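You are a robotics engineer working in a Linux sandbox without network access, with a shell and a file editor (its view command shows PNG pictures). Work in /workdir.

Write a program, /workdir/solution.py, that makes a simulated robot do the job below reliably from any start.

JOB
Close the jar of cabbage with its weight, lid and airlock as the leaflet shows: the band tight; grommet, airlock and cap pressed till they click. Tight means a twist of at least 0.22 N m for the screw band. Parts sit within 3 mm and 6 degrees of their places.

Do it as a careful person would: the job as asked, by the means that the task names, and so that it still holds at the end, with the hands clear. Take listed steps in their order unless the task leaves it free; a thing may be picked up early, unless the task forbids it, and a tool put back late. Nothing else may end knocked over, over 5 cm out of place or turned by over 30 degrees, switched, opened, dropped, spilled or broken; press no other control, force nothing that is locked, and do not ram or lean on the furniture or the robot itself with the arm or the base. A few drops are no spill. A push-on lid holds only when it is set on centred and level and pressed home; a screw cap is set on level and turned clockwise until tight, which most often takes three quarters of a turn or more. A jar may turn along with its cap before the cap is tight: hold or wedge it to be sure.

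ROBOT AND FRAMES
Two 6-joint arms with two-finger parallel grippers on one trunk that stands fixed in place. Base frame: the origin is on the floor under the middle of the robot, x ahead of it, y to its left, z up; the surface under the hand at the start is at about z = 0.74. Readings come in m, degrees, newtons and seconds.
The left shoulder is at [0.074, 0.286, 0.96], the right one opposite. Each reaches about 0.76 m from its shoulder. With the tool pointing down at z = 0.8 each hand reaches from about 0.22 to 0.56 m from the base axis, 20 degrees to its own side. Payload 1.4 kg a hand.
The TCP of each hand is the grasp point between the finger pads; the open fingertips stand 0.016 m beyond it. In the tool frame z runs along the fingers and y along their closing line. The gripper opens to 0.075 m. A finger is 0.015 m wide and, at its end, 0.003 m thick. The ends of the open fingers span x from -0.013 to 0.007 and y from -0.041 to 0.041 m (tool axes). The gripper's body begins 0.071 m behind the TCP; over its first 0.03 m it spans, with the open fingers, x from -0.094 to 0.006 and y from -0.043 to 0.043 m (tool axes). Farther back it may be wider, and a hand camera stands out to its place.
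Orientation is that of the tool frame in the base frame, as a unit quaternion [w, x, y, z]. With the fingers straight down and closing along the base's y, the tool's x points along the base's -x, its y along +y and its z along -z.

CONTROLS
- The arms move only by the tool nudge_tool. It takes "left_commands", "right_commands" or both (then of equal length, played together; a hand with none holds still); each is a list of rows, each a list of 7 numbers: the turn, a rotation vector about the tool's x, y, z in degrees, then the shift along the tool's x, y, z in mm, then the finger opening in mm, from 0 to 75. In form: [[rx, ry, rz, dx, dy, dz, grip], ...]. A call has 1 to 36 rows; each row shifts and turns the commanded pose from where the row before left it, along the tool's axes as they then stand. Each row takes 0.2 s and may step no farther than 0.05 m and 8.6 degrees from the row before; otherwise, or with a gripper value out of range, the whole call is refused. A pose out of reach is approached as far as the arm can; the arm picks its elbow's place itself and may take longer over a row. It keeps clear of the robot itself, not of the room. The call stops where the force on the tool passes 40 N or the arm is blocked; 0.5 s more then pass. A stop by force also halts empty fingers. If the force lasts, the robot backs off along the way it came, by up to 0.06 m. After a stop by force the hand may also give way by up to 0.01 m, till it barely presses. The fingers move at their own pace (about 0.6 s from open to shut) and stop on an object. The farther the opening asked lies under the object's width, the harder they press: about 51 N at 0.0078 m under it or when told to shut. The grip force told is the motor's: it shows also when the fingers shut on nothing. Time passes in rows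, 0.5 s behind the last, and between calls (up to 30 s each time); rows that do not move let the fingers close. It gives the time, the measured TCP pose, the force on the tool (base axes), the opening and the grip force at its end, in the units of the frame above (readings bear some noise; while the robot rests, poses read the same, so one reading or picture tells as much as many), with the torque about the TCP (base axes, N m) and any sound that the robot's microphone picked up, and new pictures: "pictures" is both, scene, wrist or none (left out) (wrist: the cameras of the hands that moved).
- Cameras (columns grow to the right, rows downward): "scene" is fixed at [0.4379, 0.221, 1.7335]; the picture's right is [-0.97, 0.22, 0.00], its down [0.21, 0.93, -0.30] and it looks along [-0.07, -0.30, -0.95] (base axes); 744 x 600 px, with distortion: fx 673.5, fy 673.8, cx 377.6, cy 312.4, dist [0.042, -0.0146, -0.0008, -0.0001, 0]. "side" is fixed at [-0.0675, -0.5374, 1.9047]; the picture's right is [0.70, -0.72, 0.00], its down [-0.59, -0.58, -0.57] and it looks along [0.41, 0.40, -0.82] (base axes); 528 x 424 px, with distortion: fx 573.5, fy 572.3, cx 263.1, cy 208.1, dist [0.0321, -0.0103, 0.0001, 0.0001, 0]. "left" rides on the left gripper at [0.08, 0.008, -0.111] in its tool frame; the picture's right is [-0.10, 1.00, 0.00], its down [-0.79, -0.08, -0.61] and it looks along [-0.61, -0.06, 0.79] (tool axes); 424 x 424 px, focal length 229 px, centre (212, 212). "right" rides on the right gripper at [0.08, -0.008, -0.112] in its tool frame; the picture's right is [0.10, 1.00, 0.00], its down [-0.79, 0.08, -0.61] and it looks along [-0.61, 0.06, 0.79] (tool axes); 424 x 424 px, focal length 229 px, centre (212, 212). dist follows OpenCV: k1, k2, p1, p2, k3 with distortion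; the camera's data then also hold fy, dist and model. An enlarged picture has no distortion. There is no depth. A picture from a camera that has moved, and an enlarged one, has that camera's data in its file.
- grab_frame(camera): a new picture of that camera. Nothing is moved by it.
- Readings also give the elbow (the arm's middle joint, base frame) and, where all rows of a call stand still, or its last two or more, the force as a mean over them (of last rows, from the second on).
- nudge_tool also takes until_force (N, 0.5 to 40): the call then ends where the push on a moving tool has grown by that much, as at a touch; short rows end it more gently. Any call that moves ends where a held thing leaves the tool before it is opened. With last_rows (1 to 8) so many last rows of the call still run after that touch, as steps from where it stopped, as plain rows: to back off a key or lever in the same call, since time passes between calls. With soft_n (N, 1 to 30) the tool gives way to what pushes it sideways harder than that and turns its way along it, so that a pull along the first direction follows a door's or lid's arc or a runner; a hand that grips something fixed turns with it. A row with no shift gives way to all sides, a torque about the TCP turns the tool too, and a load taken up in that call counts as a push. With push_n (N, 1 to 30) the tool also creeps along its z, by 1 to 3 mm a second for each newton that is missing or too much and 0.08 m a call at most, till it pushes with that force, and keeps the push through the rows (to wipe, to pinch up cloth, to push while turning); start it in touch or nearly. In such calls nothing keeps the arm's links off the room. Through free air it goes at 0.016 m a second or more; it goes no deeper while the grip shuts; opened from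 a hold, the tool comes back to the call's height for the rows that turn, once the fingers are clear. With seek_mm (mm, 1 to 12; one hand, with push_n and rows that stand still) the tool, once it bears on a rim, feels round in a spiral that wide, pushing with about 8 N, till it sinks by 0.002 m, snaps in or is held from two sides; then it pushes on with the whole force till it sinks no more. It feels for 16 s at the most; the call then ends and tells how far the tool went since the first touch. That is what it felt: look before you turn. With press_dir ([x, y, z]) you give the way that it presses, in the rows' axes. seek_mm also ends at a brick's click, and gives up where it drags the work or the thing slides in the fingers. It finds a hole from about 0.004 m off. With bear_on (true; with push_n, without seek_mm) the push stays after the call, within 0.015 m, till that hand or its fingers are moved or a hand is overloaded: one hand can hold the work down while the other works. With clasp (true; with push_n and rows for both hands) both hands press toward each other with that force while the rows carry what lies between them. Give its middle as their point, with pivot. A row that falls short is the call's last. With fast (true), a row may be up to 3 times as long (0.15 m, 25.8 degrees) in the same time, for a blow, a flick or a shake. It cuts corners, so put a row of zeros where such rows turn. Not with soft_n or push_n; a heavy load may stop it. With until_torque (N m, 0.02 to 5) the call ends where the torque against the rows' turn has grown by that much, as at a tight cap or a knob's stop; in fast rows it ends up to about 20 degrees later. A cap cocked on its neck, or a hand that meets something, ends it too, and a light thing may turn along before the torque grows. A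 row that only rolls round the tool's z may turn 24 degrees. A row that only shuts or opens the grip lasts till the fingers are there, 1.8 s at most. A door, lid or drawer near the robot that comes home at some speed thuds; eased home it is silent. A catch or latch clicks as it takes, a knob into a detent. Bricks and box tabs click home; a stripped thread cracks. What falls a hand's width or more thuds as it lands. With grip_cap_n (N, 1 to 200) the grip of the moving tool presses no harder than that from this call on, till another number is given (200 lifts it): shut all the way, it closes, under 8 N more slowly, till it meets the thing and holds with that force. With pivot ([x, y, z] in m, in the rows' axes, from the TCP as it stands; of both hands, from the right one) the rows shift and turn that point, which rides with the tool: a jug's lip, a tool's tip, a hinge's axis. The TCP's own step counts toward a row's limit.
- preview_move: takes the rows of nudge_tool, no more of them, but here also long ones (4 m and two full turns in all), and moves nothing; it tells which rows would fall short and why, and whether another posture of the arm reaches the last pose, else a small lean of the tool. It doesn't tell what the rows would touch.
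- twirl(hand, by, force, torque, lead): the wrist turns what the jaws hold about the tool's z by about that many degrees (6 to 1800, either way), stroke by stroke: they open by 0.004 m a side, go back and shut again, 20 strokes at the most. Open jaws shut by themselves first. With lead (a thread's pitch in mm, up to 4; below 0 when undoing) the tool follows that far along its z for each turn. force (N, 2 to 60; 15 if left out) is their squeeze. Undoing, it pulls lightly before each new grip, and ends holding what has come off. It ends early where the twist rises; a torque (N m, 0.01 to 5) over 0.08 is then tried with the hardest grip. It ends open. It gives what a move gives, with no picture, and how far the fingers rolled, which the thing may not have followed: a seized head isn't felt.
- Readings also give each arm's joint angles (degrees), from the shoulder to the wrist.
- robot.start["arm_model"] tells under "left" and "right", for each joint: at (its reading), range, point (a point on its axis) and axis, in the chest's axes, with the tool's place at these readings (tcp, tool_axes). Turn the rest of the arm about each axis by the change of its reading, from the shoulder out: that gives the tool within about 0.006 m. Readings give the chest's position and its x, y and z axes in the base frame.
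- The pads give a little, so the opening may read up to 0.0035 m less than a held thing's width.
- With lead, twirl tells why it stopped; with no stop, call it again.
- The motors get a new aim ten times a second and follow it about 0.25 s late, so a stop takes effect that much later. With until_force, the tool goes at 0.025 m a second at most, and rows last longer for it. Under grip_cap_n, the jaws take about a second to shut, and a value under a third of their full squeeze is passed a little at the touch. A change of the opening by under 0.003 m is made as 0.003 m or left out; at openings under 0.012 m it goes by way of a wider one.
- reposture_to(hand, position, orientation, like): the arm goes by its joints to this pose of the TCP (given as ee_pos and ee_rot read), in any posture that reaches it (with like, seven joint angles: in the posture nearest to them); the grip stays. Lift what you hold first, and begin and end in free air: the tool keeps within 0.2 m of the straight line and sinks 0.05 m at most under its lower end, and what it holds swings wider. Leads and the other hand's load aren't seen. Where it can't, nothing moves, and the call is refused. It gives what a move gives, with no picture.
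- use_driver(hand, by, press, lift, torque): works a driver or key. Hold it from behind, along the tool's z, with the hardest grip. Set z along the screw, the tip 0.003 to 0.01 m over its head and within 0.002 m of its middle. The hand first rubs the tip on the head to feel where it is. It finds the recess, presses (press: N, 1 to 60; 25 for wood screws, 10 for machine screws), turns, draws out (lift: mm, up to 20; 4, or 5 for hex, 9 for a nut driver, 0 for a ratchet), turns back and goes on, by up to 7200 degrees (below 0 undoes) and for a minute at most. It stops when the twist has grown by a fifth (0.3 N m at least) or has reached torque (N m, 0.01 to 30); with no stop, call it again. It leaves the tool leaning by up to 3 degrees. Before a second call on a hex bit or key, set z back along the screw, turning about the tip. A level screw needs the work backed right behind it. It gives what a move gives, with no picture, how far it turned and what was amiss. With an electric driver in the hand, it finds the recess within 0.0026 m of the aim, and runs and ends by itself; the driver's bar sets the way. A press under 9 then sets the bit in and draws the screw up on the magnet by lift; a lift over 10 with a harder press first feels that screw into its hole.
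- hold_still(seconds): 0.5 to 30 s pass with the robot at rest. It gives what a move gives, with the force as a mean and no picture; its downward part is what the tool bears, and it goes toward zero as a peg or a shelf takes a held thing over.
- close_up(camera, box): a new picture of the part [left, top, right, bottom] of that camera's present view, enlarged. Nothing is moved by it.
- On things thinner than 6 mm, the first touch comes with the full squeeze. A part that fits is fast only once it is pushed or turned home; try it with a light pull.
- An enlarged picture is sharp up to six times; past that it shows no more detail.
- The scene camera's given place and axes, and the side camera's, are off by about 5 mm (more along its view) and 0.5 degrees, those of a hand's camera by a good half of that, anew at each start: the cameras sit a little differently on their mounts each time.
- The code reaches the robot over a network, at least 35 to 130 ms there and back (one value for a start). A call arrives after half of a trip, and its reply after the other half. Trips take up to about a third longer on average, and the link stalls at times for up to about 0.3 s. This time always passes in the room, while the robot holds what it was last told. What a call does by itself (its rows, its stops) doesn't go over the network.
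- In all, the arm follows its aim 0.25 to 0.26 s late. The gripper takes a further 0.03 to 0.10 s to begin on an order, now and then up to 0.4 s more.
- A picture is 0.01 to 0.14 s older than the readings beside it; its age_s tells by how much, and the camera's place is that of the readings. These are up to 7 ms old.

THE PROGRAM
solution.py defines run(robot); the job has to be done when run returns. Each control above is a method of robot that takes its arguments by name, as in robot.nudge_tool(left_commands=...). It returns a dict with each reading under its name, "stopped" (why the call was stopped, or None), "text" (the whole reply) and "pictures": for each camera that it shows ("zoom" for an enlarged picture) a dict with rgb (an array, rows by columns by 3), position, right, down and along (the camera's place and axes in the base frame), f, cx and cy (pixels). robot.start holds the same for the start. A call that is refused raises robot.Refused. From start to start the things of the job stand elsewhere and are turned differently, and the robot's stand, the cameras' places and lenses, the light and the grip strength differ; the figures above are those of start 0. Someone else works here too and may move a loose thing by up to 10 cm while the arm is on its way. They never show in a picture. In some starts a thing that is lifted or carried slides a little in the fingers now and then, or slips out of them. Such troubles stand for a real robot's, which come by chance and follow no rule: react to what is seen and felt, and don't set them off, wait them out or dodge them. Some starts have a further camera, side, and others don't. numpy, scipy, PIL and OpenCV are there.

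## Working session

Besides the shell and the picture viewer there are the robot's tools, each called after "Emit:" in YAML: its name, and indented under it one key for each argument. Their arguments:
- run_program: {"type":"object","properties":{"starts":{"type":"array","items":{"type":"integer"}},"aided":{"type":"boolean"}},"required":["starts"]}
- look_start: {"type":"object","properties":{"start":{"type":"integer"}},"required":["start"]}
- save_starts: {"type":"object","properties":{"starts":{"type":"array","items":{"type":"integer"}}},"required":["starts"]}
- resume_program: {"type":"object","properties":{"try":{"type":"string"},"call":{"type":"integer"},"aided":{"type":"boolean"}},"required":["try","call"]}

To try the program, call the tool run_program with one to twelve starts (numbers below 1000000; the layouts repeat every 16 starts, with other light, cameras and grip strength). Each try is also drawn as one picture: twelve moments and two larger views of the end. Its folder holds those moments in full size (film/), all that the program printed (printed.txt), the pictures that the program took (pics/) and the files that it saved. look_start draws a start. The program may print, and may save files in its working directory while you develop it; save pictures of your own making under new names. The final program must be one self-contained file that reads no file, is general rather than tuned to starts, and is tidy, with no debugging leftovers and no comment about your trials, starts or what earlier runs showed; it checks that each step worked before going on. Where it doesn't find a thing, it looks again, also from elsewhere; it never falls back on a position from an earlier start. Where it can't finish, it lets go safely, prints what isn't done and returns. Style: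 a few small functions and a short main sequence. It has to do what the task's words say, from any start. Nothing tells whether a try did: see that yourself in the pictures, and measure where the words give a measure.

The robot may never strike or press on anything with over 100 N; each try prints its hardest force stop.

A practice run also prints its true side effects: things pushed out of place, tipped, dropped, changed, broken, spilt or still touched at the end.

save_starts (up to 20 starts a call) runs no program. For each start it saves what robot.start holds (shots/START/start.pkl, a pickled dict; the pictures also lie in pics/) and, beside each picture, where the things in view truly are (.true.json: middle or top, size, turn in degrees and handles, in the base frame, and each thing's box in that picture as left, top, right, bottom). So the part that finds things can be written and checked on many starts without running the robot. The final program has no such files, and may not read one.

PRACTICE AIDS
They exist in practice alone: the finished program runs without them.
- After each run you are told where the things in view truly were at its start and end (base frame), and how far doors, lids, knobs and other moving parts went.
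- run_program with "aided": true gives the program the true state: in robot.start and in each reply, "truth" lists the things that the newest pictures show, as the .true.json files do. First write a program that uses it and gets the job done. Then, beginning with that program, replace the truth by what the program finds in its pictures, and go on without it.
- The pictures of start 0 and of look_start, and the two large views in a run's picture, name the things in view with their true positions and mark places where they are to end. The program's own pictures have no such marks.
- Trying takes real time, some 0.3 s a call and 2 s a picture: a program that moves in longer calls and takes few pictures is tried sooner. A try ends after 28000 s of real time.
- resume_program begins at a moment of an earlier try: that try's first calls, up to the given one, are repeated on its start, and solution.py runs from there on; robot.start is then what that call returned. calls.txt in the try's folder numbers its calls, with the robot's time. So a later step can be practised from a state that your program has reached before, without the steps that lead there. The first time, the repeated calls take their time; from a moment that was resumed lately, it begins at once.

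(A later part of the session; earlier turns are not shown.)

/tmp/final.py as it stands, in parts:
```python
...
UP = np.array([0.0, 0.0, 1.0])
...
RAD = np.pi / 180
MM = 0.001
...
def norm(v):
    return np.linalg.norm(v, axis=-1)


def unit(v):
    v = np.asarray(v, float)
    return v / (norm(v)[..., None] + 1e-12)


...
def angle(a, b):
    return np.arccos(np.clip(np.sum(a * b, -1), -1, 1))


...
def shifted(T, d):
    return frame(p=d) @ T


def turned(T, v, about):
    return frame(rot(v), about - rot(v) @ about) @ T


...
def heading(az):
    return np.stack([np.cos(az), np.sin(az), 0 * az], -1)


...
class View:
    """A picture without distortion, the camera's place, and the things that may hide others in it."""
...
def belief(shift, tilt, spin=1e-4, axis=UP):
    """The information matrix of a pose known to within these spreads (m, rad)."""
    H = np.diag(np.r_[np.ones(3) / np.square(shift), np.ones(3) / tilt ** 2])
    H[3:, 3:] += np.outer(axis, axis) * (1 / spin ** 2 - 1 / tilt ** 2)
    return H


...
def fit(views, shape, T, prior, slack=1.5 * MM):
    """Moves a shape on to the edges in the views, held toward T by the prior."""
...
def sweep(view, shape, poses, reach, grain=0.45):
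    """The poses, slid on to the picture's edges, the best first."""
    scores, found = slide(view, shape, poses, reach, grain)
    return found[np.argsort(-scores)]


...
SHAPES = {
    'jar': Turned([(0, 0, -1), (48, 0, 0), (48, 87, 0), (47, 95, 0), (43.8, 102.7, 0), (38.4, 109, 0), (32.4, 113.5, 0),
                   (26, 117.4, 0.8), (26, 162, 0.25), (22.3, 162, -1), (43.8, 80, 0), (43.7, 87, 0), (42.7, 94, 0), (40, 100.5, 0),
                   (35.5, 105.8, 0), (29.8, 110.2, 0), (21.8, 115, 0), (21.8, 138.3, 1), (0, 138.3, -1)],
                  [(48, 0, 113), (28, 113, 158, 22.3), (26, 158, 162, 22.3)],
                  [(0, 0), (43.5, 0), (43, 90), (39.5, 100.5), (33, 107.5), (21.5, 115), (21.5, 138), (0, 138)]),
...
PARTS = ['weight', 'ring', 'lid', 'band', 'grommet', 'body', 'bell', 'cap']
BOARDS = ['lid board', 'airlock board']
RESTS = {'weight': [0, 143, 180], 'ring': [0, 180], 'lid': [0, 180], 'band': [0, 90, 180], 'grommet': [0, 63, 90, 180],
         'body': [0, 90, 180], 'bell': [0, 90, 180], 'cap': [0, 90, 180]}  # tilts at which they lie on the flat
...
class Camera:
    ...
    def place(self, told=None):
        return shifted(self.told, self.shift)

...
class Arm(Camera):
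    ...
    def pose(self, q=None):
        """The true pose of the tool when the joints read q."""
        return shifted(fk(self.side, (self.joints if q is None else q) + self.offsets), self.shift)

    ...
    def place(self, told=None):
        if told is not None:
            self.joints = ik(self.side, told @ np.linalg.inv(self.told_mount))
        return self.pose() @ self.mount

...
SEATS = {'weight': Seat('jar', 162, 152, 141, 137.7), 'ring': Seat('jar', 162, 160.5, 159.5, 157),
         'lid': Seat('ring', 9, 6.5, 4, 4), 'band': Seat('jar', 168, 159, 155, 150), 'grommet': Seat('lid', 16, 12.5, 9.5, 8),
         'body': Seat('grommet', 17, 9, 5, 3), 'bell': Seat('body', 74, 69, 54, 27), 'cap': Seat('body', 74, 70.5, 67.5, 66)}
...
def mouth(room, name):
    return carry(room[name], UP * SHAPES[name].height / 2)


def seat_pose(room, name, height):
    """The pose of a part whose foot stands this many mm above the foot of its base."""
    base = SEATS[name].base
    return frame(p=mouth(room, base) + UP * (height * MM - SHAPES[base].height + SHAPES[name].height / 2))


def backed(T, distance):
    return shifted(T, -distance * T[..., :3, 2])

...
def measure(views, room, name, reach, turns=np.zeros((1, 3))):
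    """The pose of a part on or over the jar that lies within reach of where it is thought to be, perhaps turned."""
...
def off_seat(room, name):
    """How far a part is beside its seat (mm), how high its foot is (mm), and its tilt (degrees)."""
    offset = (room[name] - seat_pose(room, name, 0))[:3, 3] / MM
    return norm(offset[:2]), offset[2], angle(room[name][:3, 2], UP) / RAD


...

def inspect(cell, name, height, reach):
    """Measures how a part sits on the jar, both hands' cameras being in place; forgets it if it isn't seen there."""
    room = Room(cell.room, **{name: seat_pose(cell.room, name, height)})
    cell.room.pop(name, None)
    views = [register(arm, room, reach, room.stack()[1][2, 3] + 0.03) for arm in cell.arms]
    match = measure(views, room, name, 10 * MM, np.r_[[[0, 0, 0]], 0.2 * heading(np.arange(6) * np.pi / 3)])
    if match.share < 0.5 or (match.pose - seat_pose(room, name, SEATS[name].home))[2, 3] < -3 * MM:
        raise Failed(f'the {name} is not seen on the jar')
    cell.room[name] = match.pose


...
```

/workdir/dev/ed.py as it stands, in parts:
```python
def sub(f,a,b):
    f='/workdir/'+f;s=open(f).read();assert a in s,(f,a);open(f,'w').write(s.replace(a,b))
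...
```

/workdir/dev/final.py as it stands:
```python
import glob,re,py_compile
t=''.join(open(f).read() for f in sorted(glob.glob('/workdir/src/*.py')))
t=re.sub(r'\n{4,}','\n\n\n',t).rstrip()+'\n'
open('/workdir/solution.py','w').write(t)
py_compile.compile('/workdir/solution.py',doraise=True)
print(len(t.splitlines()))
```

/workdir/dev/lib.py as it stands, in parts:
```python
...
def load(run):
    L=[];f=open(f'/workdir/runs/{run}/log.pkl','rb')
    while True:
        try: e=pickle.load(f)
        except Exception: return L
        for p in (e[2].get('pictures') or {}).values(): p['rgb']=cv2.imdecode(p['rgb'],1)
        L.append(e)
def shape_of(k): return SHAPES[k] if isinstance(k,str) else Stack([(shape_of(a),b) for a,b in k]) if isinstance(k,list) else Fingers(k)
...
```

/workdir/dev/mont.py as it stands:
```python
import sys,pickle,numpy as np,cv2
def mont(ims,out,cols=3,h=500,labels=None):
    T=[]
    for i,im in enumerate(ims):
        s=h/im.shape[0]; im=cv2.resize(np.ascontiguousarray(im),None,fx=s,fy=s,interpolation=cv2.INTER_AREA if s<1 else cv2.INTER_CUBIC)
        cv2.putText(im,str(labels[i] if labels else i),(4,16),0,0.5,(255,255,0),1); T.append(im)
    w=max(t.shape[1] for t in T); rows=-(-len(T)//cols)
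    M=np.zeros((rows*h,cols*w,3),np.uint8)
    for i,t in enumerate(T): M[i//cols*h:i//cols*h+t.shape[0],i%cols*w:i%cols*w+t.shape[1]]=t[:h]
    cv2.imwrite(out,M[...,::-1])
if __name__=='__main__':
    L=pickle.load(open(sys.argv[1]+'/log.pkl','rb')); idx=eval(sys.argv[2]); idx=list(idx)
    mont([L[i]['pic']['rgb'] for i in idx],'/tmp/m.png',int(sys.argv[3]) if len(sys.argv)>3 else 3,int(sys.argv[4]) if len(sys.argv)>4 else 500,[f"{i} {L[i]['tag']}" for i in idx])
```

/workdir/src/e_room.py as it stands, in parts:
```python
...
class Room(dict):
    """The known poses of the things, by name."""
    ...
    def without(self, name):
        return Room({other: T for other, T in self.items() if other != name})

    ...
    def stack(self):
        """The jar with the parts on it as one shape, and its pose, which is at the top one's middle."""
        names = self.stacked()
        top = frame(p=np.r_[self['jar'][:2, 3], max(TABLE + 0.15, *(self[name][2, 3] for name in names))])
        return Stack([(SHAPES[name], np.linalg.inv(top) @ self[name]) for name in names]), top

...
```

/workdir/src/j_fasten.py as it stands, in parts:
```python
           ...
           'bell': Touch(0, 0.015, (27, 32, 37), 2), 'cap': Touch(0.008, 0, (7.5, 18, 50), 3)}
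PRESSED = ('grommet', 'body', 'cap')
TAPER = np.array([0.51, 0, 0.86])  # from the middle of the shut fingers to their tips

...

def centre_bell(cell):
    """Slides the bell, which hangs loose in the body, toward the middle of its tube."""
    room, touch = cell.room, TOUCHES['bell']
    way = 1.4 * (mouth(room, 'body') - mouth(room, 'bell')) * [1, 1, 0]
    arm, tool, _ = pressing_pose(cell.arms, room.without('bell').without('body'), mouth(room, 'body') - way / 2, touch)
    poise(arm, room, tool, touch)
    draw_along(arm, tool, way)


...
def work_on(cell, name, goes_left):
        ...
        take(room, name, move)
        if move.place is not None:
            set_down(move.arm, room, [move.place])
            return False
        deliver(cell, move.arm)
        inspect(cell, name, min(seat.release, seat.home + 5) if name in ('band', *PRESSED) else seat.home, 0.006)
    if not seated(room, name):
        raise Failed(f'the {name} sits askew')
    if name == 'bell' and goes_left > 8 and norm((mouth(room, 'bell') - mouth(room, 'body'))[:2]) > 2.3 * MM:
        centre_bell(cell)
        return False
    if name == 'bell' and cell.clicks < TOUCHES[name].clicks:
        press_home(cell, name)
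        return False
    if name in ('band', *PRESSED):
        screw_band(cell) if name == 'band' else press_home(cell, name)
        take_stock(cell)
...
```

```bash
cd /workdir; cat > dev/b7.py <<'E'
exec(open('/workdir/dev/lib.py').read())
D=[x for x in pickle.load(open('/workdir/dev/bells.pkl','rb')) if abs(x['true'][2]-6)<2 and not (x['run']=='033_start87' and x['n']>905)]
def views(x):
    V=[]
    for p,C,S in x['views']:
        v=View(dict(p,rgb=cv2.imdecode(p['rgb'],1)));v.camera=C;v.screens=[(shape_of(a),b) for a,b in S];V.append(v)
    return V
def nominal(x):
    r=Room(jar=x['room']['jar'])
    for k in PARTS[:7]: r[k]=seat_pose(r,k,SEATS[k].home)
    return r
def fing(v): return [s for s in v.screens if isinstance(s[0],Fingers)]
def old_mouth(x):
    r=Room(x['room'],bell=x['old']);return mouth(r,'bell')-mouth(r,'body'),angle(x['old'][:3,2],UP)
def old_mid(x): return (x['old']-x['room']['body'])[:3,3],angle(x['old'][:3,2],UP)
def rereg(x,room,names,rotate,slack=MM):
    V=views(x);stack,T=Room({k:room[k] for k in names}).stack() if 'jar' in names else (SHAPES['body'],room['body'])
    for v in V:
        v.screens=fing(v)
        m=fit([v],stack,T,belief(.002,.02 if rotate else 1e-3),slack=slack)
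        v.camera=T@np.linalg.inv(m.pose)@v.camera if rotate else shifted(v.camera,(T-m.pose)[:3,3])
    return V
def bell(V,room,x,tilt=.05):
    for v in V: v.screens=fing(v)
    m=fit(V,SHAPES['bell'],x['old'],belief(.002,tilt,axis=x['old'][:3,2]),slack=MM)
    return (m.pose-room['body'])[:3,3],angle(m.pose[:3,2],room['body'][:3,2])
ALL=['jar']+PARTS[:6]
def A(x): r=Room(x['room']);return bell(rereg(x,r,ALL,False),r,x)
def B(x): r=Room(x['room']);return bell(rereg(x,r,ALL,True),r,x)
def C(x): r=nominal(x);return bell(rereg(x,r,ALL,True,1.5*MM),r,x)
def E(x): r=Room(x['room']);return bell(rereg(x,r,['body'],True),r,x)
def F(x): r=Room(x['room']);return bell(rereg(x,r,['body'],False),r,x)
def G(x):
    r=Room(x['room']);V=views(x)
    for v in V: v.screens=fing(v)
    r['body']=fit(V,SHAPES['body'],r['body'],belief(.001,.02),slack=MM).pose
    return bell(V,r,x)
def score(f):
    R=[f(x) for x in D];e=np.array([r[0][:2]/MM for r in R]);t=np.array([x['true'][:2] for x in D]);ti=np.array([r[1]/RAD for r in R])-[x['tilts'][0] for x in D]
    err=norm(e-t);print(f.__name__,'rms/axis %.2f'%np.sqrt(((e-t)**2).mean()),'slope %.2f'%((e*t).sum()/(t*t).sum()),'bias',(e-t).mean(0),'worst',np.sort(err)[-5:],'tilt err rms %.1f max %.1f'%(np.sqrt((ti**2).mean()),abs(ti).max()),flush=True);return e
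if __name__=='__main__':
    print(len(D))
    for f in (old_mouth,old_mid,A,B,C,E,F,G): score(f)
E
python3 dev/b7.py
```

```text
68
old_mouth rms/axis 0.65 slope 0.97 bias [-0.11 -0.19] worst [1.35 1.48 1.67 2.4  2.8 ] tilt err rms 1.0 max 3.2
old_mid rms/axis 0.52 slope 0.87 bias [ 0.05 -0.16] worst [1.13 1.13 1.15 1.16 1.91] tilt err rms 1.0 max 3.2
A rms/axis 0.52 slope 0.88 bias [ 0.02 -0.19] worst [1.17 1.2  1.23 1.26 1.88] tilt err rms 1.0 max 2.6
B rms/axis 0.51 slope 0.90 bias [ 0.06 -0.15] worst [1.12 1.16 1.2  1.25 1.89] tilt err rms 1.0 max 2.7
C rms/axis 0.52 slope 0.90 bias [ 0.03 -0.18] worst [1.12 1.15 1.22 1.31 1.92] tilt err rms 1.1 max 2.6
E rms/axis 0.50 slope 0.91 bias [ 0.04 -0.17] worst [1.14 1.16 1.17 1.23 1.84] tilt err rms 1.0 max 2.6
F rms/axis 0.50 slope 0.91 bias [ 0.05 -0.16] worst [1.13 1.19 1.21 1.26 1.86] tilt err rms 1.1 max 2.6
G rms/axis 0.51 slope 0.90 bias [ 0.03 -0.18] worst [1.14 1.15 1.17 1.25 1.89] tilt err rms 1.0 max 2.7
```

```bash
cd /workdir; cat > dev/b8.py <<'E'
__name__='x'
exec(open('/workdir/dev/b7.py').read())
st=np.array([[*((mouth(Room(x['room']),'body')-mouth(Room(x['room']),'lid'))[:2]/MM),*((x['room']['body']-x['room']['lid'])[:2,3]/MM)] for x in D])
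print('stale body mouth vs lid',np.sort(norm(st[:,:2]))[[0,34,-9,-5,-1]],'middle',np.sort(norm(st[:,2:]))[[0,34,-9,-5,-1]])
rng=np.random.default_rng(0)
def reg(v,room,reach):
    stack,T=room.stack();depths=np.linspace(-1,1,7 if reach>.01 else 3)*reach
    tried=sweep(v,stack,[shifted(T,unit(T[:3,3]-v.eye)*d) for d in depths],reach,.3)
    m=max([fit([v],stack,S,belief(.005,.01)) for S in [T,*tried[:len(depths)//2]]],key=lambda m:m.evidence-.35*norm((m.pose-T)[:3,3])/reach)
    v.camera=shifted(v.camera,(T-m.pose)[:3,3]);return v
def pipe(x,reset,again,roll,stale):
    g=np.random.default_rng(x['n']);room=Room(x['room']);V=views(x)
    w=heading(g.uniform(0,7));room['body']=shifted(turned(room['body'],stale*RAD*np.cross(UP,w),room['body'][:3,3]),stale*.6*MM*w)
    if reset: room['body']=seat_pose(room,'body',3)
    room['bell']=seat_pose(room,'bell',27)
    for v in V: v.screens=fing(v);v.camera=turned(v.camera,g.normal(size=3)*roll*RAD,room['bell'][:3,3]);reg(v,room,.006)
    if again: room['body']=measure(V,room.without('bell'),'body',MM).pose
    m=measure(V,room,'bell',10*MM,np.r_[[[0,0,0]],0.2*heading(np.arange(6)*np.pi/3)])
    return (m.pose-room['body'])[:3,3],angle(m.pose[:3,2],UP)
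k=int(sys.argv[1])
for roll,stale in [(0,0),(1,2)][k:k+1]:
  for reset,again in ((0,0),(1,0),(1,1)):
    f=lambda x:pipe(x,reset,again,roll,stale);f.__name__=f'roll {roll} stale {stale} reset {reset} again {again}';score(f)
E
python3 dev/b8.py 0 > /tmp/a.txt & python3 dev/b8.py 1 > /tmp/b.txt; wait; cat /tmp/a.txt /tmp/b.txt
```

```text
stale body mouth vs lid [0.11 0.48 0.77 0.82 1.47] middle [0.02 0.18 0.28 0.39 1.68]
roll 0 stale 0 reset 0 again 0 rms/axis 0.52 slope 0.87 bias [ 0.05 -0.16] worst [1.15 1.17 1.17 1.22 1.92] tilt err rms 1.1 max 3.3
roll 0 stale 0 reset 1 again 0 rms/axis 0.53 slope 0.87 bias [ 0.01 -0.12] worst [1.12 1.12 1.14 1.17 1.98] tilt err rms 1.1 max 3.1
roll 0 stale 0 reset 1 again 1 rms/axis 0.52 slope 0.91 bias [ 0.   -0.18] worst [1.17 1.18 1.26 1.41 1.88] tilt err rms 1.1 max 3.1
stale body mouth vs lid [0.11 0.48 0.77 0.82 1.47] middle [0.02 0.18 0.28 0.39 1.68]
roll 1 stale 2 reset 0 again 0 rms/axis 0.73 slope 0.90 bias [ 0.1  -0.17] worst [1.72 1.73 2.1  2.19 2.38] tilt err rms 1.8 max 4.3
roll 1 stale 2 reset 1 again 0 rms/axis 0.56 slope 0.86 bias [ 0.04 -0.16] worst [1.29 1.35 1.41 1.56 1.89] tilt err rms 1.7 max 3.8
roll 1 stale 2 reset 1 again 1 rms/axis 0.54 slope 0.90 bias [ 0.02 -0.21] worst [1.22 1.28 1.33 1.33 1.86] tilt err rms 1.7 max 3.8
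```

```bash
cd /workdir; cat > dev/b9.py <<'E'
__name__='x'
exec(open('/workdir/dev/b7.py').read())
for x in D:
    r=Room(x['room'],bell=x['old']);r['body']=seat_pose(r,'body',3)
    mid=norm((r['bell']-r['body'])[:2,3])/MM;top=norm((mouth(r,'bell')-mouth(r,'body'))[:2])/MM;t=angle(x['old'][:3,2],UP)/RAD
    if t>2.4 or x['tilts'][0]>2 or (mid<2.1 and norm(x['true'][:2])>2.1): print(x['run'],x['n'],'true %.1f t%d'%(norm(x['true'][:2]),x['tilts'][0]),'mid %.1f top %.1f tilt %.1f'%(mid,top,t))
E
python3 dev/b9.py
```

```text
033_start80 896 true 2.2 t0 mid 1.6 top 1.3 tilt 1.0
033_start82 915 true 2.0 t0 mid 1.6 top 1.3 tilt 2.5
033_start85 815 true 2.2 t3 mid 2.7 top 3.8 tilt 4.0
033_start93 930 true 2.0 t6 mid 2.8 top 4.2 tilt 5.4
040_start93 934 true 2.0 t6 mid 2.2 top 3.7 tilt 5.3
041_start102 1165 true 2.2 t0 mid 2.0 top 1.8 tilt 0.8
041_start103 1002 true 2.2 t1 mid 1.4 top 2.1 tilt 2.6
041_start105 873 true 3.2 t0 mid 3.3 top 4.2 tilt 3.2
041_start110 972 true 2.2 t2 mid 2.0 top 2.8 tilt 3.3
041_start110 1171 true 2.2 t0 mid 1.9 top 1.9 tilt 0.8
041_start97 1062 true 3.0 t1 mid 2.9 top 3.5 tilt 2.5
047_start113 1444 true 2.2 t0 mid 1.5 top 1.4 tilt 0.2
047_start114 977 true 2.8 t3 mid 2.4 top 3.8 tilt 5.3
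047_start115 761 true 2.2 t3 mid 1.9 top 2.8 tilt 3.0
047_start115 827 true 2.2 t3 mid 2.1 top 2.7 tilt 2.2
047_start115 883 true 3.2 t0 mid 2.1 top 2.0 tilt 0.6
047_start115 955 true 2.2 t0 mid 2.1 top 1.9 tilt 0.6
047_start118 898 true 3.2 t3 mid 2.3 top 3.1 tilt 2.8
047_start118 962 true 2.2 t0 mid 1.8 top 2.0 tilt 0.5
047_start120 800 true 1.0 t8 mid 2.0 top 3.7 tilt 6.0
047_start121 783 true 2.2 t0 mid 1.9 top 2.0 tilt 0.3
050_start127 982 true 2.2 t0 mid 1.6 top 1.4 tilt 0.8
```

View /workdir/runs/055_start141/film.png

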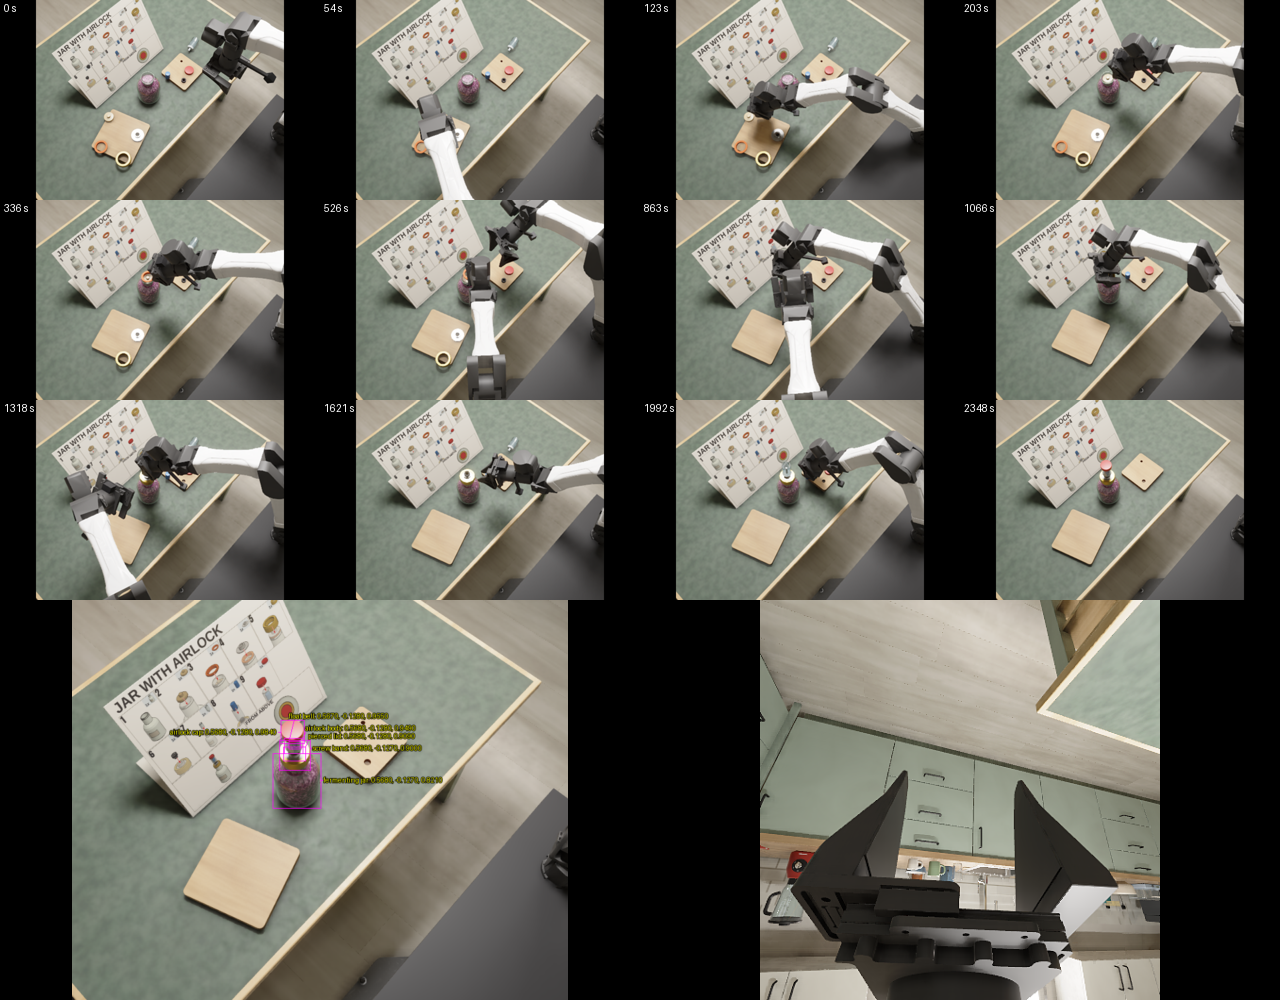

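```bash
cd /workdir; python3 - <<'E'
exec(open('/workdir/dev/ed.py').read())
sub('src/h_find.py','''    room = Room(cell.room, **{name: seat_pose(cell.room, name, height)})
    cell.room.pop(name, None)
''','''    base = SEATS[name].base
    if base in PRESSED:
        cell.room[base] = seat_pose(cell.room, base, SEATS[base].home)
    room = Room(cell.room, **{name: seat_pose(cell.room, name, height)})
    cell.room.pop(name, None)
''') if 'def inspect' in open('src/h_find.py').read() else sub('src/i_handle.py','''    room = Room(cell.room, **{name: seat_pose(cell.room, name, height)})
    cell.room.pop(name, None)
''','''    base = SEATS[name].base
    if base in PRESSED:
        cell.room[base] = seat_pose(cell.room, base, SEATS[base].home)
    room = Room(cell.room, **{name: seat_pose(cell.room, name, height)})
    cell.room.pop(name, None)
''')
sub('src/j_fasten.py',"PRESSED = ('grommet', 'body', 'cap')\n","")
sub('src/d_parts.py',"BOARDS = ['lid board', 'airlock board']\n","PRESSED = ['grommet', 'body', 'cap']\nBOARDS = ['lid board', 'airlock board']\n")
sub('src/j_fasten.py','''def centre_bell(cell):''','''def bell_astray(room):
    """Whether the bell hangs so far aside or askew that, the doubt of the measure counted in, it may be out of its place."""
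    return norm((room['bell'] - room['body'])[:2, 3]) > 1.8 * MM or off_seat(room, 'bell')[2] > 4


def centre_bell(cell):''')
sub('src/j_fasten.py',"goes_left > 8 and norm((mouth(room, 'bell') - mouth(room, 'body'))[:2]) > 2.3 * MM:","goes_left > 8 and bell_astray(room):")
E
diff -r bak/src_055 src; dev/mk.sh; cat dev/sum.sh
```

```text
diff -r bak/src_055/d_parts.py src/d_parts.py
29a30
> PRESSED = ['grommet', 'body', 'cap']
diff -r bak/src_055/i_handle.py src/i_handle.py
69a70,72
>     base = SEATS[name].base
>     if base in PRESSED:
>         cell.room[base] = seat_pose(cell.room, base, SEATS[base].home)
diff -r bak/src_055/j_fasten.py src/j_fasten.py
10d9
< PRESSED = ('grommet', 'body', 'cap')
82a82,86
> def bell_astray(room):
>     """Whether the bell hangs so far aside or askew that, the doubt of the measure counted in, it may be out of its place."""
>     return norm((room['bell'] - room['body'])[:2, 3]) > 1.8 * MM or off_seat(room, 'bell')[2] > 4
> 
> 
214c218
<     if name == 'bell' and goes_left > 8 and norm((mouth(room, 'bell') - mouth(room, 'body'))[:2]) > 2.3 * MM:
---
>     if name == 'bell' and goes_left > 8 and bell_astray(room):
#!/bin/bash
# usage: sum.sh 032  -> one summary per run
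for d in /workdir/runs/$1_start*; do echo "## $(basename $d): $(grep -v '^  \[' $d/out.txt | sed -e 's/===== \([a-z]*\) \([0-9]*\) cpu.*/[\1 \2]/' | cut -c1-160 | tr '\n' ' ')"; grep -E 'STOPPED|thud|crack' $d/out.txt | cut -c1-150 | head -8; done
```

Emit:
run_program:
  starts: [147,148,149,150,151,152,153,154,155,156,157,158]
  aided: true

```text
start 147: the program ran to its end; ended at 1556 s after 1017 calls; force stops 0; side effects: none; picture: runs/056_start147/film.png
truly, at the start (base frame, m): fermenting jar middle [0.417, -0.059, 0.821], turned 156.0 degrees; clay weight middle [0.401, 0.056, 0.768], turned -164.0 degrees; sealing ring middle [0.425, 0.173, 0.762], turned -88.0 degrees; pierced lid middle [0.336, 0.078, 0.766], turned -88.0 degrees; float bell middle [0.511, -0.255, 0.756], turned -114.0 degrees; screw band middle [0.309, 0.223, 0.762], turned 56.0 degrees; rubber grommet middle [0.412, -0.177, 0.748], turned 91.0 degrees; airlock body middle [0.535, -0.396, 0.757], turned 15.0 degrees; airlock cap middle [0.355, -0.312, 0.759], turned -153.0 degrees; airlock board middle [0.43, -0.26, 0.749], turned -90.0 degrees; lid board middle [0.381, 0.126, 0.749], turned -88.0 degrees
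truly, at the end (base frame, m): fermenting jar middle [0.417, -0.06, 0.821], turned 148.0 degrees; clay weight middle [0.415, -0.06, 0.888], turned 175.0 degrees; sealing ring middle [0.416, -0.06, 0.901], turned -120.0 degrees; pierced lid middle [0.416, -0.06, 0.909], turned -113.0 degrees; float bell middle [0.416, -0.059, 0.955], turned -84.0 degrees; screw band middle [0.417, -0.06, 0.9], turned 116.0 degrees; rubber grommet middle [0.416, -0.06, 0.918], turned 39.0 degrees; airlock body middle [0.416, -0.06, 0.949], turned 122.0 degrees; airlock cap middle [0.416, -0.06, 0.984], turned 53.0 degrees

start 148: the program ran to its end; ended at 1721 s after 1175 calls; force stops 0; side effects: none; picture: runs/056_start148/film.png
truly, at the start (base frame, m): fermenting jar middle [0.478, -0.079, 0.821], turned -3.0 degrees; clay weight middle [0.532, 0.103, 0.768], turned -52.0 degrees; sealing ring middle [0.512, 0.196, 0.762], turned 101.0 degrees; pierced lid middle [0.454, 0.036, 0.766], turned -65.0 degrees; float bell middle [0.512, -0.275, 0.774], turned -86.0 degrees; screw band middle [0.414, 0.114, 0.768], turned 180.0 degrees; rubber grommet middle [0.412, -0.223, 0.758], turned -88.0 degrees; airlock body middle [0.411, -0.382, 0.757], turned -111.0 degrees; airlock cap middle [0.332, -0.279, 0.746], turned -163.0 degrees; airlock board middle [0.449, -0.258, 0.749], turned -88.0 degrees; lid board middle [0.49, 0.128, 0.749], turned -72.0 degrees
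truly, at the end (base frame, m): fermenting jar middle [0.537, -0.127, 0.821], turned -13.0 degrees; clay weight middle [0.537, -0.128, 0.888], turned -73.0 degrees; sealing ring middle [0.537, -0.127, 0.901], turned 61.0 degrees; pierced lid middle [0.537, -0.127, 0.909], turned -103.0 degrees; float bell middle [0.537, -0.126, 0.955], turned -60.0 degrees; screw band middle [0.537, -0.127, 0.9], turned -67.0 degrees; rubber grommet middle [0.537, -0.127, 0.918], turned -120.0 degrees; airlock body middle [0.537, -0.127, 0.949], turned -146.0 degrees; airlock cap middle [0.537, -0.127, 0.984], turned 66.0 degrees

start 149: the program ran to its end; ended at 1351 s after 933 calls; force stops 0; side effects: none; picture: runs/056_start149/film.png
truly, at the start (base frame, m): fermenting jar middle [0.402, -0.076, 0.821], turned -90.0 degrees; clay weight middle [0.439, 0.07, 0.768], turned -146.0 degrees; sealing ring middle [0.495, 0.211, 0.759], turned 119.0 degrees; pierced lid middle [0.351, 0.115, 0.766], turned -9.0 degrees; float bell middle [0.417, -0.177, 0.756], turned -102.0 degrees; screw band middle [0.388, 0.182, 0.768], turned -101.0 degrees; rubber grommet middle [0.376, -0.223, 0.758], turned -92.0 degrees; airlock body middle [0.318, -0.214, 0.757], turned -171.0 degrees; airlock cap middle [0.38, -0.336, 0.759], turned 109.0 degrees; airlock board middle [0.411, -0.26, 0.749], turned -92.0 degrees; lid board middle [0.425, 0.128, 0.749], turned -101.0 degrees
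truly, at the end (base frame, m): fermenting jar middle [0.402, -0.079, 0.821], turned -101.0 degrees; clay weight middle [0.402, -0.079, 0.888], turned -169.0 degrees; sealing ring middle [0.402, -0.079, 0.901], turned 9.0 degrees; pierced lid middle [0.402, -0.079, 0.909], turned -47.0 degrees; float bell middle [0.403, -0.078, 0.955], turned -78.0 degrees; screw band middle [0.402, -0.079, 0.9], turned 37.0 degrees; rubber grommet middle [0.402, -0.079, 0.918], turned -73.0 degrees; airlock body middle [0.402, -0.079, 0.949], turned -154.0 degrees; airlock cap middle [0.402, -0.079, 0.984], turned -132.0 degrees

start 150: the program ran to its end; ended at 1775 s after 1198 calls; force stops 0; side effects: none; picture: runs/056_start150/film.png
truly, at the start (base frame, m): fermenting jar middle [0.479, -0.064, 0.821], turned -13.0 degrees; clay weight middle [0.53, 0.143, 0.768], turned -139.0 degrees; sealing ring middle [0.531, 0.245, 0.762], turned -130.0 degrees; pierced lid middle [0.442, 0.045, 0.753], turned -100.0 degrees; float bell middle [0.318, -0.264, 0.751], turned -91.0 degrees; screw band middle [0.391, 0.146, 0.763], turned -151.0 degrees; rubber grommet middle [0.515, -0.238, 0.749], turned 107.0 degrees; airlock body middle [0.422, -0.399, 0.757], turned 7.0 degrees; airlock cap middle [0.415, -0.339, 0.758], turned 0.0 degrees; airlock board middle [0.43, -0.26, 0.749], turned -90.0 degrees; lid board middle [0.492, 0.162, 0.749], turned -82.0 degrees
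truly, at the end (base frame, m): fermenting jar middle [0.48, -0.062, 0.821], turned -26.0 degrees; clay weight middle [0.481, -0.064, 0.888], turned -164.0 degrees; sealing ring middle [0.48, -0.063, 0.901], turned 175.0 degrees; pierced lid middle [0.48, -0.063, 0.909], turned -86.0 degrees; float bell middle [0.481, -0.061, 0.955], turned 49.0 degrees; screw band middle [0.48, -0.062, 0.9], turned -17.0 degrees; rubber grommet middle [0.48, -0.063, 0.918], turned 151.0 degrees; airlock body middle [0.48, -0.063, 0.949], turned 168.0 degrees; airlock cap middle [0.48, -0.063, 0.984], turned 85.0 degrees

start 151: the program ran to its end; ended at 1338 s after 755 calls; force stops 4, the hardest at 46 N; side effects: none; picture: runs/056_start151/film.png
truly, at the start (base frame, m): fermenting jar middle [0.401, 0.013, 0.821], turned -57.0 degrees; clay weight middle [0.476, 0.182, 0.768], turned 29.0 degrees; sealing ring middle [0.46, 0.324, 0.762], turned 63.0 degrees; pierced lid middle [0.342, 0.145, 0.753], turned 109.0 degrees; float bell middle [0.437, -0.055, 0.751], turned -174.0 degrees; screw band middle [0.307, 0.344, 0.761], turned -21.0 degrees; rubber grommet middle [0.271, -0.116, 0.748], turned 88.0 degrees; airlock body middle [0.492, -0.294, 0.757], turned 124.0 degrees; airlock cap middle [0.416, -0.144, 0.764], turned 63.0 degrees; airlock board middle [0.38, -0.16, 0.749], turned -90.0 degrees; lid board middle [0.402, 0.257, 0.749], turned -87.0 degrees
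truly, at the end (base frame, m): fermenting jar middle [0.402, 0.017, 0.821], turned -67.0 degrees; clay weight middle [0.401, 0.016, 0.888], turned -4.0 degrees; sealing ring middle [0.402, 0.017, 0.901], turned 18.0 degrees; pierced lid middle [0.402, 0.017, 0.909], turned 107.0 degrees; float bell middle [0.437, -0.055, 0.751], turned -174.0 degrees; screw band middle [0.402, 0.017, 0.9], turned 22.0 degrees; rubber grommet middle [0.377, -0.039, 0.749], turned 68.0 degrees; airlock body middle [0.492, -0.294, 0.757], turned 124.0 degrees; airlock cap middle [0.367, -0.139, 0.764], turned 66.0 degrees

start 152: the program ran to its end; ended at 1747 s after 1258 calls; force stops 0; side effects: none; picture: runs/056_start152/film.png
truly, at the start (base frame, m): fermenting jar middle [0.528, -0.034, 0.821], turned -158.0 degrees; clay weight middle [0.62, 0.16, 0.761], turned -74.0 degrees; sealing ring middle [0.545, 0.216, 0.762], turned -118.0 degrees; pierced lid middle [0.446, 0.14, 0.766], turned 117.0 degrees; float bell middle [0.438, -0.164, 0.774], turned -83.0 degrees; screw band middle [0.52, 0.331, 0.763], turned 61.0 degrees; rubber grommet middle [0.404, -0.177, 0.758], turned -83.0 degrees; airlock body middle [0.581, -0.172, 0.757], turned 96.0 degrees; airlock cap middle [0.422, -0.265, 0.764], turned 84.0 degrees; airlock board middle [0.444, -0.209, 0.749], turned -83.0 degrees; lid board middle [0.504, 0.214, 0.749], turned -63.0 degrees
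truly, at the end (base frame, m): fermenting jar middle [0.528, -0.032, 0.821], turned -166.0 degrees; clay weight middle [0.528, -0.032, 0.888], turned -85.0 degrees; sealing ring middle [0.528, -0.032, 0.901], turned -149.0 degrees; pierced lid middle [0.528, -0.032, 0.909], turned 97.0 degrees; float bell middle [0.527, -0.033, 0.955], turned -71.0 degrees; screw band middle [0.528, -0.032, 0.9], turned 133.0 degrees; rubber grommet middle [0.528, -0.032, 0.918], turned -70.0 degrees; airlock body middle [0.528, -0.032, 0.949], turned 151.0 degrees; airlock cap middle [0.528, -0.032, 0.984], turned 109.0 degrees

start 153: the program ran to its end; ended at 1625 s after 1069 calls; force stops 0; side effects: none; picture: runs/056_start153/film.png
truly, at the start (base frame, m): fermenting jar middle [0.407, -0.085, 0.821], turned 157.0 degrees; clay weight middle [0.447, 0.101, 0.768], turned 89.0 degrees; sealing ring middle [0.397, 0.184, 0.762], turned -112.0 degrees; pierced lid middle [0.298, 0.109, 0.766], turned -134.0 degrees; float bell middle [0.347, -0.3, 0.756], turned 10.0 degrees; screw band middle [0.272, 0.216, 0.761], turned -24.0 degrees; rubber grommet middle [0.362, -0.18, 0.748], turned 105.0 degrees; airlock body middle [0.543, -0.265, 0.757], turned 129.0 degrees; airlock cap middle [0.419, -0.305, 0.764], turned 151.0 degrees; airlock board middle [0.43, -0.26, 0.749], turned -90.0 degrees; lid board middle [0.376, 0.147, 0.749], turned -78.0 degrees; airlock leaflet middle [0.706, -0.204, 0.873], turned -80.0 degrees
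truly, at the end (base frame, m): fermenting jar middle [0.404, -0.082, 0.821], turned 148.0 degrees; clay weight middle [0.402, -0.082, 0.888], turned 93.0 degrees; sealing ring middle [0.403, -0.082, 0.901], turned -140.0 degrees; pierced lid middle [0.404, -0.081, 0.909], turned -167.0 degrees; float bell middle [0.404, -0.081, 0.955], turned 82.0 degrees; screw band middle [0.404, -0.082, 0.9], turned 44.0 degrees; rubber grommet middle [0.404, -0.081, 0.918], turned -143.0 degrees; airlock body middle [0.404, -0.081, 0.949], turned -156.0 degrees; airlock cap middle [0.404, -0.081, 0.984], turned -171.0 degrees
truly, parts that move: pizza box right lid wing turns from 90 (shut) to 0 (open) degrees: 0 at the start, 0 to 0 on the way, 0 at the end

start 154: the program ran to its end; ended at 1941 s after 1306 calls; force stops 0; side effects: none; picture: runs/056_start154/film.png
truly, at the start (base frame, m): fermenting jar middle [0.491, 0.033, 0.821], turned 24.0 degrees; clay weight middle [0.485, 0.172, 0.768], turned -84.0 degrees; sealing ring middle [0.454, 0.286, 0.762], turned -164.0 degrees; pierced lid middle [0.393, 0.163, 0.766], turned -84.0 degrees; float bell middle [0.434, -0.144, 0.774], turned 45.0 degrees; screw band middle [0.384, 0.254, 0.768], turned -84.0 degrees; rubber grommet middle [0.394, -0.124, 0.758], turned -90.0 degrees; airlock body middle [0.493, -0.26, 0.757], turned -99.0 degrees; airlock cap middle [0.372, -0.19, 0.764], turned 33.0 degrees; lid board middle [0.434, 0.213, 0.749], turned -84.0 degrees; airlock board middle [0.43, -0.16, 0.749], turned -90.0 degrees
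truly, at the end (base frame, m): fermenting jar middle [0.493, 0.035, 0.821], turned 10.0 degrees; clay weight middle [0.493, 0.035, 0.888], turned -110.0 degrees; sealing ring middle [0.493, 0.035, 0.901], turned 158.0 degrees; pierced lid middle [0.493, 0.035, 0.909], turned -99.0 degrees; float bell middle [0.493, 0.035, 0.955], turned 69.0 degrees; screw band middle [0.493, 0.035, 0.9], turned 15.0 degrees; rubber grommet middle [0.493, 0.035, 0.918], turned -74.0 degrees; airlock body middle [0.493, 0.035, 0.949], turned -133.0 degrees; airlock cap middle [0.493, 0.035, 0.984], turned 57.0 degrees

start 155: the program ran to its end; ended at 1351 s after 952 calls; force stops 0; side effects: none; picture: runs/056_start155/film.png
truly, at the start (base frame, m): fermenting jar middle [0.44, 0.082, 0.821], turned 120.0 degrees; clay weight middle [0.503, 0.226, 0.768], turned -53.0 degrees; sealing ring middle [0.525, 0.319, 0.762], turned -178.0 degrees; pierced lid middle [0.408, 0.265, 0.766], turned 63.0 degrees; float bell middle [0.506, -0.042, 0.774], turned -164.0 degrees; screw band middle [0.413, 0.415, 0.763], turned 8.0 degrees; rubber grommet middle [0.42, -0.081, 0.758], turned -76.0 degrees; airlock body middle [0.507, -0.133, 0.781], turned -76.0 degrees; airlock cap middle [0.437, -0.151, 0.764], turned -76.0 degrees; lid board middle [0.458, 0.31, 0.749], turned -113.0 degrees
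truly, at the end (base frame, m): fermenting jar middle [0.392, 0.146, 0.821], turned 121.0 degrees; clay weight middle [0.391, 0.146, 0.888], turned -73.0 degrees; sealing ring middle [0.392, 0.146, 0.901], turned 152.0 degrees; pierced lid middle [0.392, 0.145, 0.909], turned 35.0 degrees; float bell middle [0.392, 0.145, 0.955], turned -150.0 degrees; screw band middle [0.392, 0.146, 0.9], turned 75.0 degrees; rubber grommet middle [0.392, 0.145, 0.918], turned -59.0 degrees; airlock body middle [0.392, 0.145, 0.949], turned -41.0 degrees; airlock cap middle [0.392, 0.145, 0.984], turned -61.0 degrees
truly, parts that move: pizza box right side turns from 90 (shut) to 0 (open) degrees: 0 at the start, 0 to 0 on the way, 0 at the end; pizza box right front ear turns from 90 (shut) to 0 (open) degrees: -0 at the start, -0 to -0 on the way, -0 at the end

start 156: the program ran to its end; ended at 1296 s after 892 calls; force stops 0; side effects: none; picture: runs/056_start156/film.png
truly, at the start (base frame, m): fermenting jar middle [0.438, -0.021, 0.821], turned -20.0 degrees; clay weight middle [0.487, 0.099, 0.768], turned 41.0 degrees; sealing ring middle [0.567, 0.173, 0.762], turned -41.0 degrees; pierced lid middle [0.415, 0.177, 0.766], turned -109.0 degrees; float bell middle [0.538, -0.185, 0.774], turned -157.0 degrees; screw band middle [0.473, 0.289, 0.764], turned -15.0 degrees; rubber grommet middle [0.397, -0.156, 0.748], turned 71.0 degrees; airlock body middle [0.6, -0.325, 0.757], turned 48.0 degrees; airlock cap middle [0.45, -0.21, 0.764], turned 83.0 degrees; airlock board middle [0.48, -0.21, 0.749], turned -90.0 degrees; lid board middle [0.493, 0.178, 0.749], turned -118.0 degrees
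truly, at the end (base frame, m): fermenting jar middle [0.438, -0.019, 0.821], turned -27.0 degrees; clay weight middle [0.437, -0.019, 0.888], turned 24.0 degrees; sealing ring middle [0.438, -0.019, 0.901], turned -98.0 degrees; pierced lid middle [0.437, -0.019, 0.909], turned -128.0 degrees; float bell middle [0.436, -0.02, 0.955], turned -132.0 degrees; screw band middle [0.438, -0.019, 0.9], turned 66.0 degrees; rubber grommet middle [0.437, -0.019, 0.918], turned 108.0 degrees; airlock body middle [0.437, -0.019, 0.949], turned 48.0 degrees; airlock cap middle [0.437, -0.019, 0.984], turned 107.0 degrees

start 157: the program ran to its end; ended at 1491 s after 1014 calls; force stops 0; side effects: none; picture: runs/056_start157/film.png
truly, at the start (base frame, m): fermenting jar middle [0.568, -0.128, 0.821], turned -14.0 degrees; clay weight middle [0.61, 0.067, 0.768], turned 160.0 degrees; sealing ring middle [0.54, 0.174, 0.762], turned 158.0 degrees; pierced lid middle [0.468, 0.041, 0.766], turned 166.0 degrees; float bell middle [0.562, -0.24, 0.774], turned 83.0 degrees; screw band middle [0.438, 0.148, 0.768], turned 118.0 degrees; rubber grommet middle [0.497, -0.275, 0.758], turned -88.0 degrees; airlock body middle [0.593, -0.445, 0.757], turned -167.0 degrees; airlock cap middle [0.512, -0.328, 0.764], turned -137.0 degrees; airlock board middle [0.534, -0.309, 0.749], turned -88.0 degrees
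truly, at the end (base frame, m): fermenting jar middle [0.568, -0.127, 0.821], turned -21.0 degrees; clay weight middle [0.568, -0.128, 0.888], turned 141.0 degrees; sealing ring middle [0.569, -0.127, 0.901], turned 123.0 degrees; pierced lid middle [0.569, -0.128, 0.909], turned 147.0 degrees; float bell middle [0.568, -0.128, 0.955], turned 96.0 degrees; screw band middle [0.568, -0.127, 0.9], turned -99.0 degrees; rubber grommet middle [0.569, -0.128, 0.918], turned -62.0 degrees; airlock body middle [0.569, -0.128, 0.949], turned -54.0 degrees; airlock cap middle [0.569, -0.128, 0.984], turned -113.0 degrees
truly, parts that move: pizza box right front ear turns from 90 (shut) to 0 (open) degrees: -0 at the start, -0 to -0 on the way, -0 at the end; pizza box right side turns from 90 (shut) to 0 (open) degrees: 0 at the start, 0 to 0 on the way, 0 at the end

start 158: the program ran to its end; ended at 1709 s after 1140 calls; force stops 0; side effects: none; picture: runs/056_start158/film.png
truly, at the start (base frame, m): fermenting jar middle [0.488, -0.047, 0.821], turned -85.0 degrees; clay weight middle [0.55, 0.105, 0.761], turned -115.0 degrees; sealing ring middle [0.505, 0.195, 0.762], turned -137.0 degrees; pierced lid middle [0.394, 0.086, 0.766], turned -108.0 degrees; float bell middle [0.368, -0.197, 0.751], turned 103.0 degrees; screw band middle [0.343, 0.243, 0.762], turned 32.0 degrees; rubber grommet middle [0.577, -0.244, 0.748], turned -64.0 degrees; airlock body middle [0.506, -0.244, 0.781], turned -91.0 degrees; airlock cap middle [0.443, -0.265, 0.764], turned -147.0 degrees; airlock board middle [0.47, -0.208, 0.749], turned -91.0 degrees; lid board middle [0.445, 0.177, 0.749], turned -72.0 degrees
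truly, at the end (base frame, m): fermenting jar middle [0.488, -0.045, 0.821], turned -90.0 degrees; clay weight middle [0.488, -0.045, 0.888], turned -95.0 degrees; sealing ring middle [0.488, -0.045, 0.901], turned -176.0 degrees; pierced lid middle [0.488, -0.045, 0.909], turned -121.0 degrees; float bell middle [0.487, -0.045, 0.955], turned 26.0 degrees; screw band middle [0.488, -0.045, 0.9], turned 165.0 degrees; rubber grommet middle [0.488, -0.045, 0.918], turned 133.0 degrees; airlock body middle [0.488, -0.045, 0.949], turned -67.0 degrees; airlock cap middle [0.488, -0.045, 0.984], turned -124.0 degrees
```

```bash
cd /workdir; dev/sum.sh 056 | cut -c1-900; grep -h "INSPECT bell" runs/056_*/out.txt | cut -c1-90
```

```text
## 056_start147: [weight 46] [ring 105] [lid 173] [band 241] [grommet 455] [body 571] [bell 692] [cap 840] the jar is closed calls 1017 cpu 225 
## 056_start148: [weight 48] [ring 113] [lid 188] [band 253] [grommet 471] grommet: the right arm does not reach grommet: the right arm has no clear way grommet: the grommet does not go in [body 791] [bell 936] [cap 996] the jar is closed calls 1175 cpu 244 
## 056_start149: [weight 43] [ring 148] [lid 198] [band 283] [grommet 493] [body 636] [bell 743] [cap 819] the jar is closed calls 933 cpu 190 
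## 056_start150: [weight 42] [ring 115] [lid 166] [band 251] [grommet 450] [body 612] body: the right arm was stopped: stopped in row 2 (right hand): the held thing left the tool; the commanded pose is now the measured one body: the body is not seen on the jar [bell 807] [cap 1055] the jar is closed calls 1198 cpu 274 
  [670] STOPPED: stopped in row 2 (right hand): the held thing left the tool; the commanded pose is now the measured one 
## 056_start151: [weight 46] [ring 96] [lid 165] [band 236] [grommet 444] grommet: the right arm was stopped: stopped in row 6 (right hand): the held thing left the tool; the commanded pose is now the measured one grommet: the grommet is not seen on the jar grommet: the left arm has no clear way grommet: the left arm has no clear way grommet: the left arm has no clear way grommet: the left arm has no clear way grommet: the left arm has no clear way grommet: the left arm has no clear way grommet: the left arm has no clear way grommet: the left arm has no clear way grommet: the left arm has no clear way grommet: the left arm has no clear way grommet: the left arm has no clear way grommet: the left arm has no clear way the grommet could not be put in place; not done: grommet, body, bell, cap calls 755 cpu 469 
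  [464] STOPPED: stopped in row 6 (right hand): the held thing left the tool; the commanded pose is now the measured one 
  [502] STOPPED: stopped in row 1 (right hand): the force on the tool passed its limit at 46 N (the readings are from after the stop); the commanded p
  [530] STOPPED: stopped in row 2 (right hand): the force on the tool passed its limit at 40 N (the readings are from after the stop); the commanded p
  [563] STOPPED: stopped in row 2 (right hand): the force on the tool passed its limit at 40 N (the readings are from after the stop); the commanded p
  [601] STOPPED: stopped in row 1 (right hand): the force on the tool passed its limit at 44 N (the readings are from after the stop); the commanded p
## 056_start152: [weight 40] [ring 100] [lid 180] [band 255] [grommet 475] [body 635] [bell 912] [cap 1100] the jar is closed calls 1258 cpu 271 
## 056_start153: [weight 49] [ring 119] [lid 165] [band 229] [grommet 511] [body 623] [bell 851] [cap 916] the jar is closed calls 1069 cpu 292 
## 056_start154: [weight 49] [ring 136] [lid 206] [band 265] band: the band is not where it was [grommet 507] [body 652] body: the jar is not seen where it was body: the right arm was stopped: stopped in row 19 (right hand): the held thing left the tool; the commanded pose is now the measured one body: the body is not seen on the jar [bell 868] [cap 1156] the jar is closed calls 1306 cpu 296 
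  [685] STOPPED: stopped in row 19 (right hand): the held thing left the tool; the commanded pose is now the measured one thud
## 056_start155: [weight 48] [ring 135] [lid 209] [band 271] [grommet 471] [body 620] [bell 753] [cap 852] the jar is closed calls 952 cpu 200 
## 056_start156: [weight 43] [ring 113] [lid 174] [band 229] [grommet 441] [body 539] [bell 696] [cap 790] the jar is closed calls 892 cpu 212 
## 056_start157: [weight 47] [ring 113] [lid 201] [band 277] [grommet 506] [body 662] [bell 762] [cap 883] the jar is closed calls 1014 cpu 203 
## 056_start158: [weight 46] weight: the weight is not seen on the jar [ring 132] [lid 200] [band 252] [grommet 471] [body 625] [bell 762] [cap 977] the jar is closed calls 1140 cpu 262 
  [778] INSPECT bell [ 2.1 27.5  0.8] TRUE [ -1.   2. 199.] t0
  [840] INSPECT bell [ 1.3 27.2  0.9] TRUE [ -1.   1. 199.] t0
  [996] INSPECT bell [ 0.6 27.   0.4] TRUE [  0.   1. 199.] t0
  [819] INSPECT bell [ 1.4 27.1  0.6] TRUE [  1.   1. 199.] t0
  [998] INSPECT bell [ 3.  27.   1.5] TRUE [  1.   1. 199.] t2
  [1055] INSPECT bell [ 1.7 27.1  0.8] TRUE [  1.   1. 199.] t0
  [1033] INSPECT bell [ 2.4 27.1  0.2] TRUE [ -2.  -2. 199.] t0
  [1100] INSPECT bell [ 1.5 27.3  0.5] TRUE [ -2.  -1. 199.] t0
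  [916] INSPECT bell [ 0.1 27.1  1.2] TRUE [  0.   1. 199.] t0
  [1019] INSPECT bell [ 3.3 26.9  1.2] TRUE [  2.   2. 199.] t3
  [1069] INSPECT bell [ 2.5 27.1  0.5] TRUE [  1.   2. 199.] t0
  [1112] INSPECT bell [ 2.7 27.1  1.1] TRUE [  0.   3. 199.] t0
  [1156] INSPECT bell [ 0.3 27.1  0.9] TRUE [ -1.   0. 199.] t0
  [852] INSPECT bell [ 0.7 26.9  0.7] TRUE [  0.  -1. 199.] t0
  [790] INSPECT bell [ 0.6 27.1  0.7] TRUE [ -2.  -1. 199.] t0
  [883] INSPECT bell [ 0.3 27.   0.1] TRUE [  0.  -1. 199.] t0
  [977] INSPECT bell [ 1.3 27.1  0.6] TRUE [ -1.   1. 199.] t0
```

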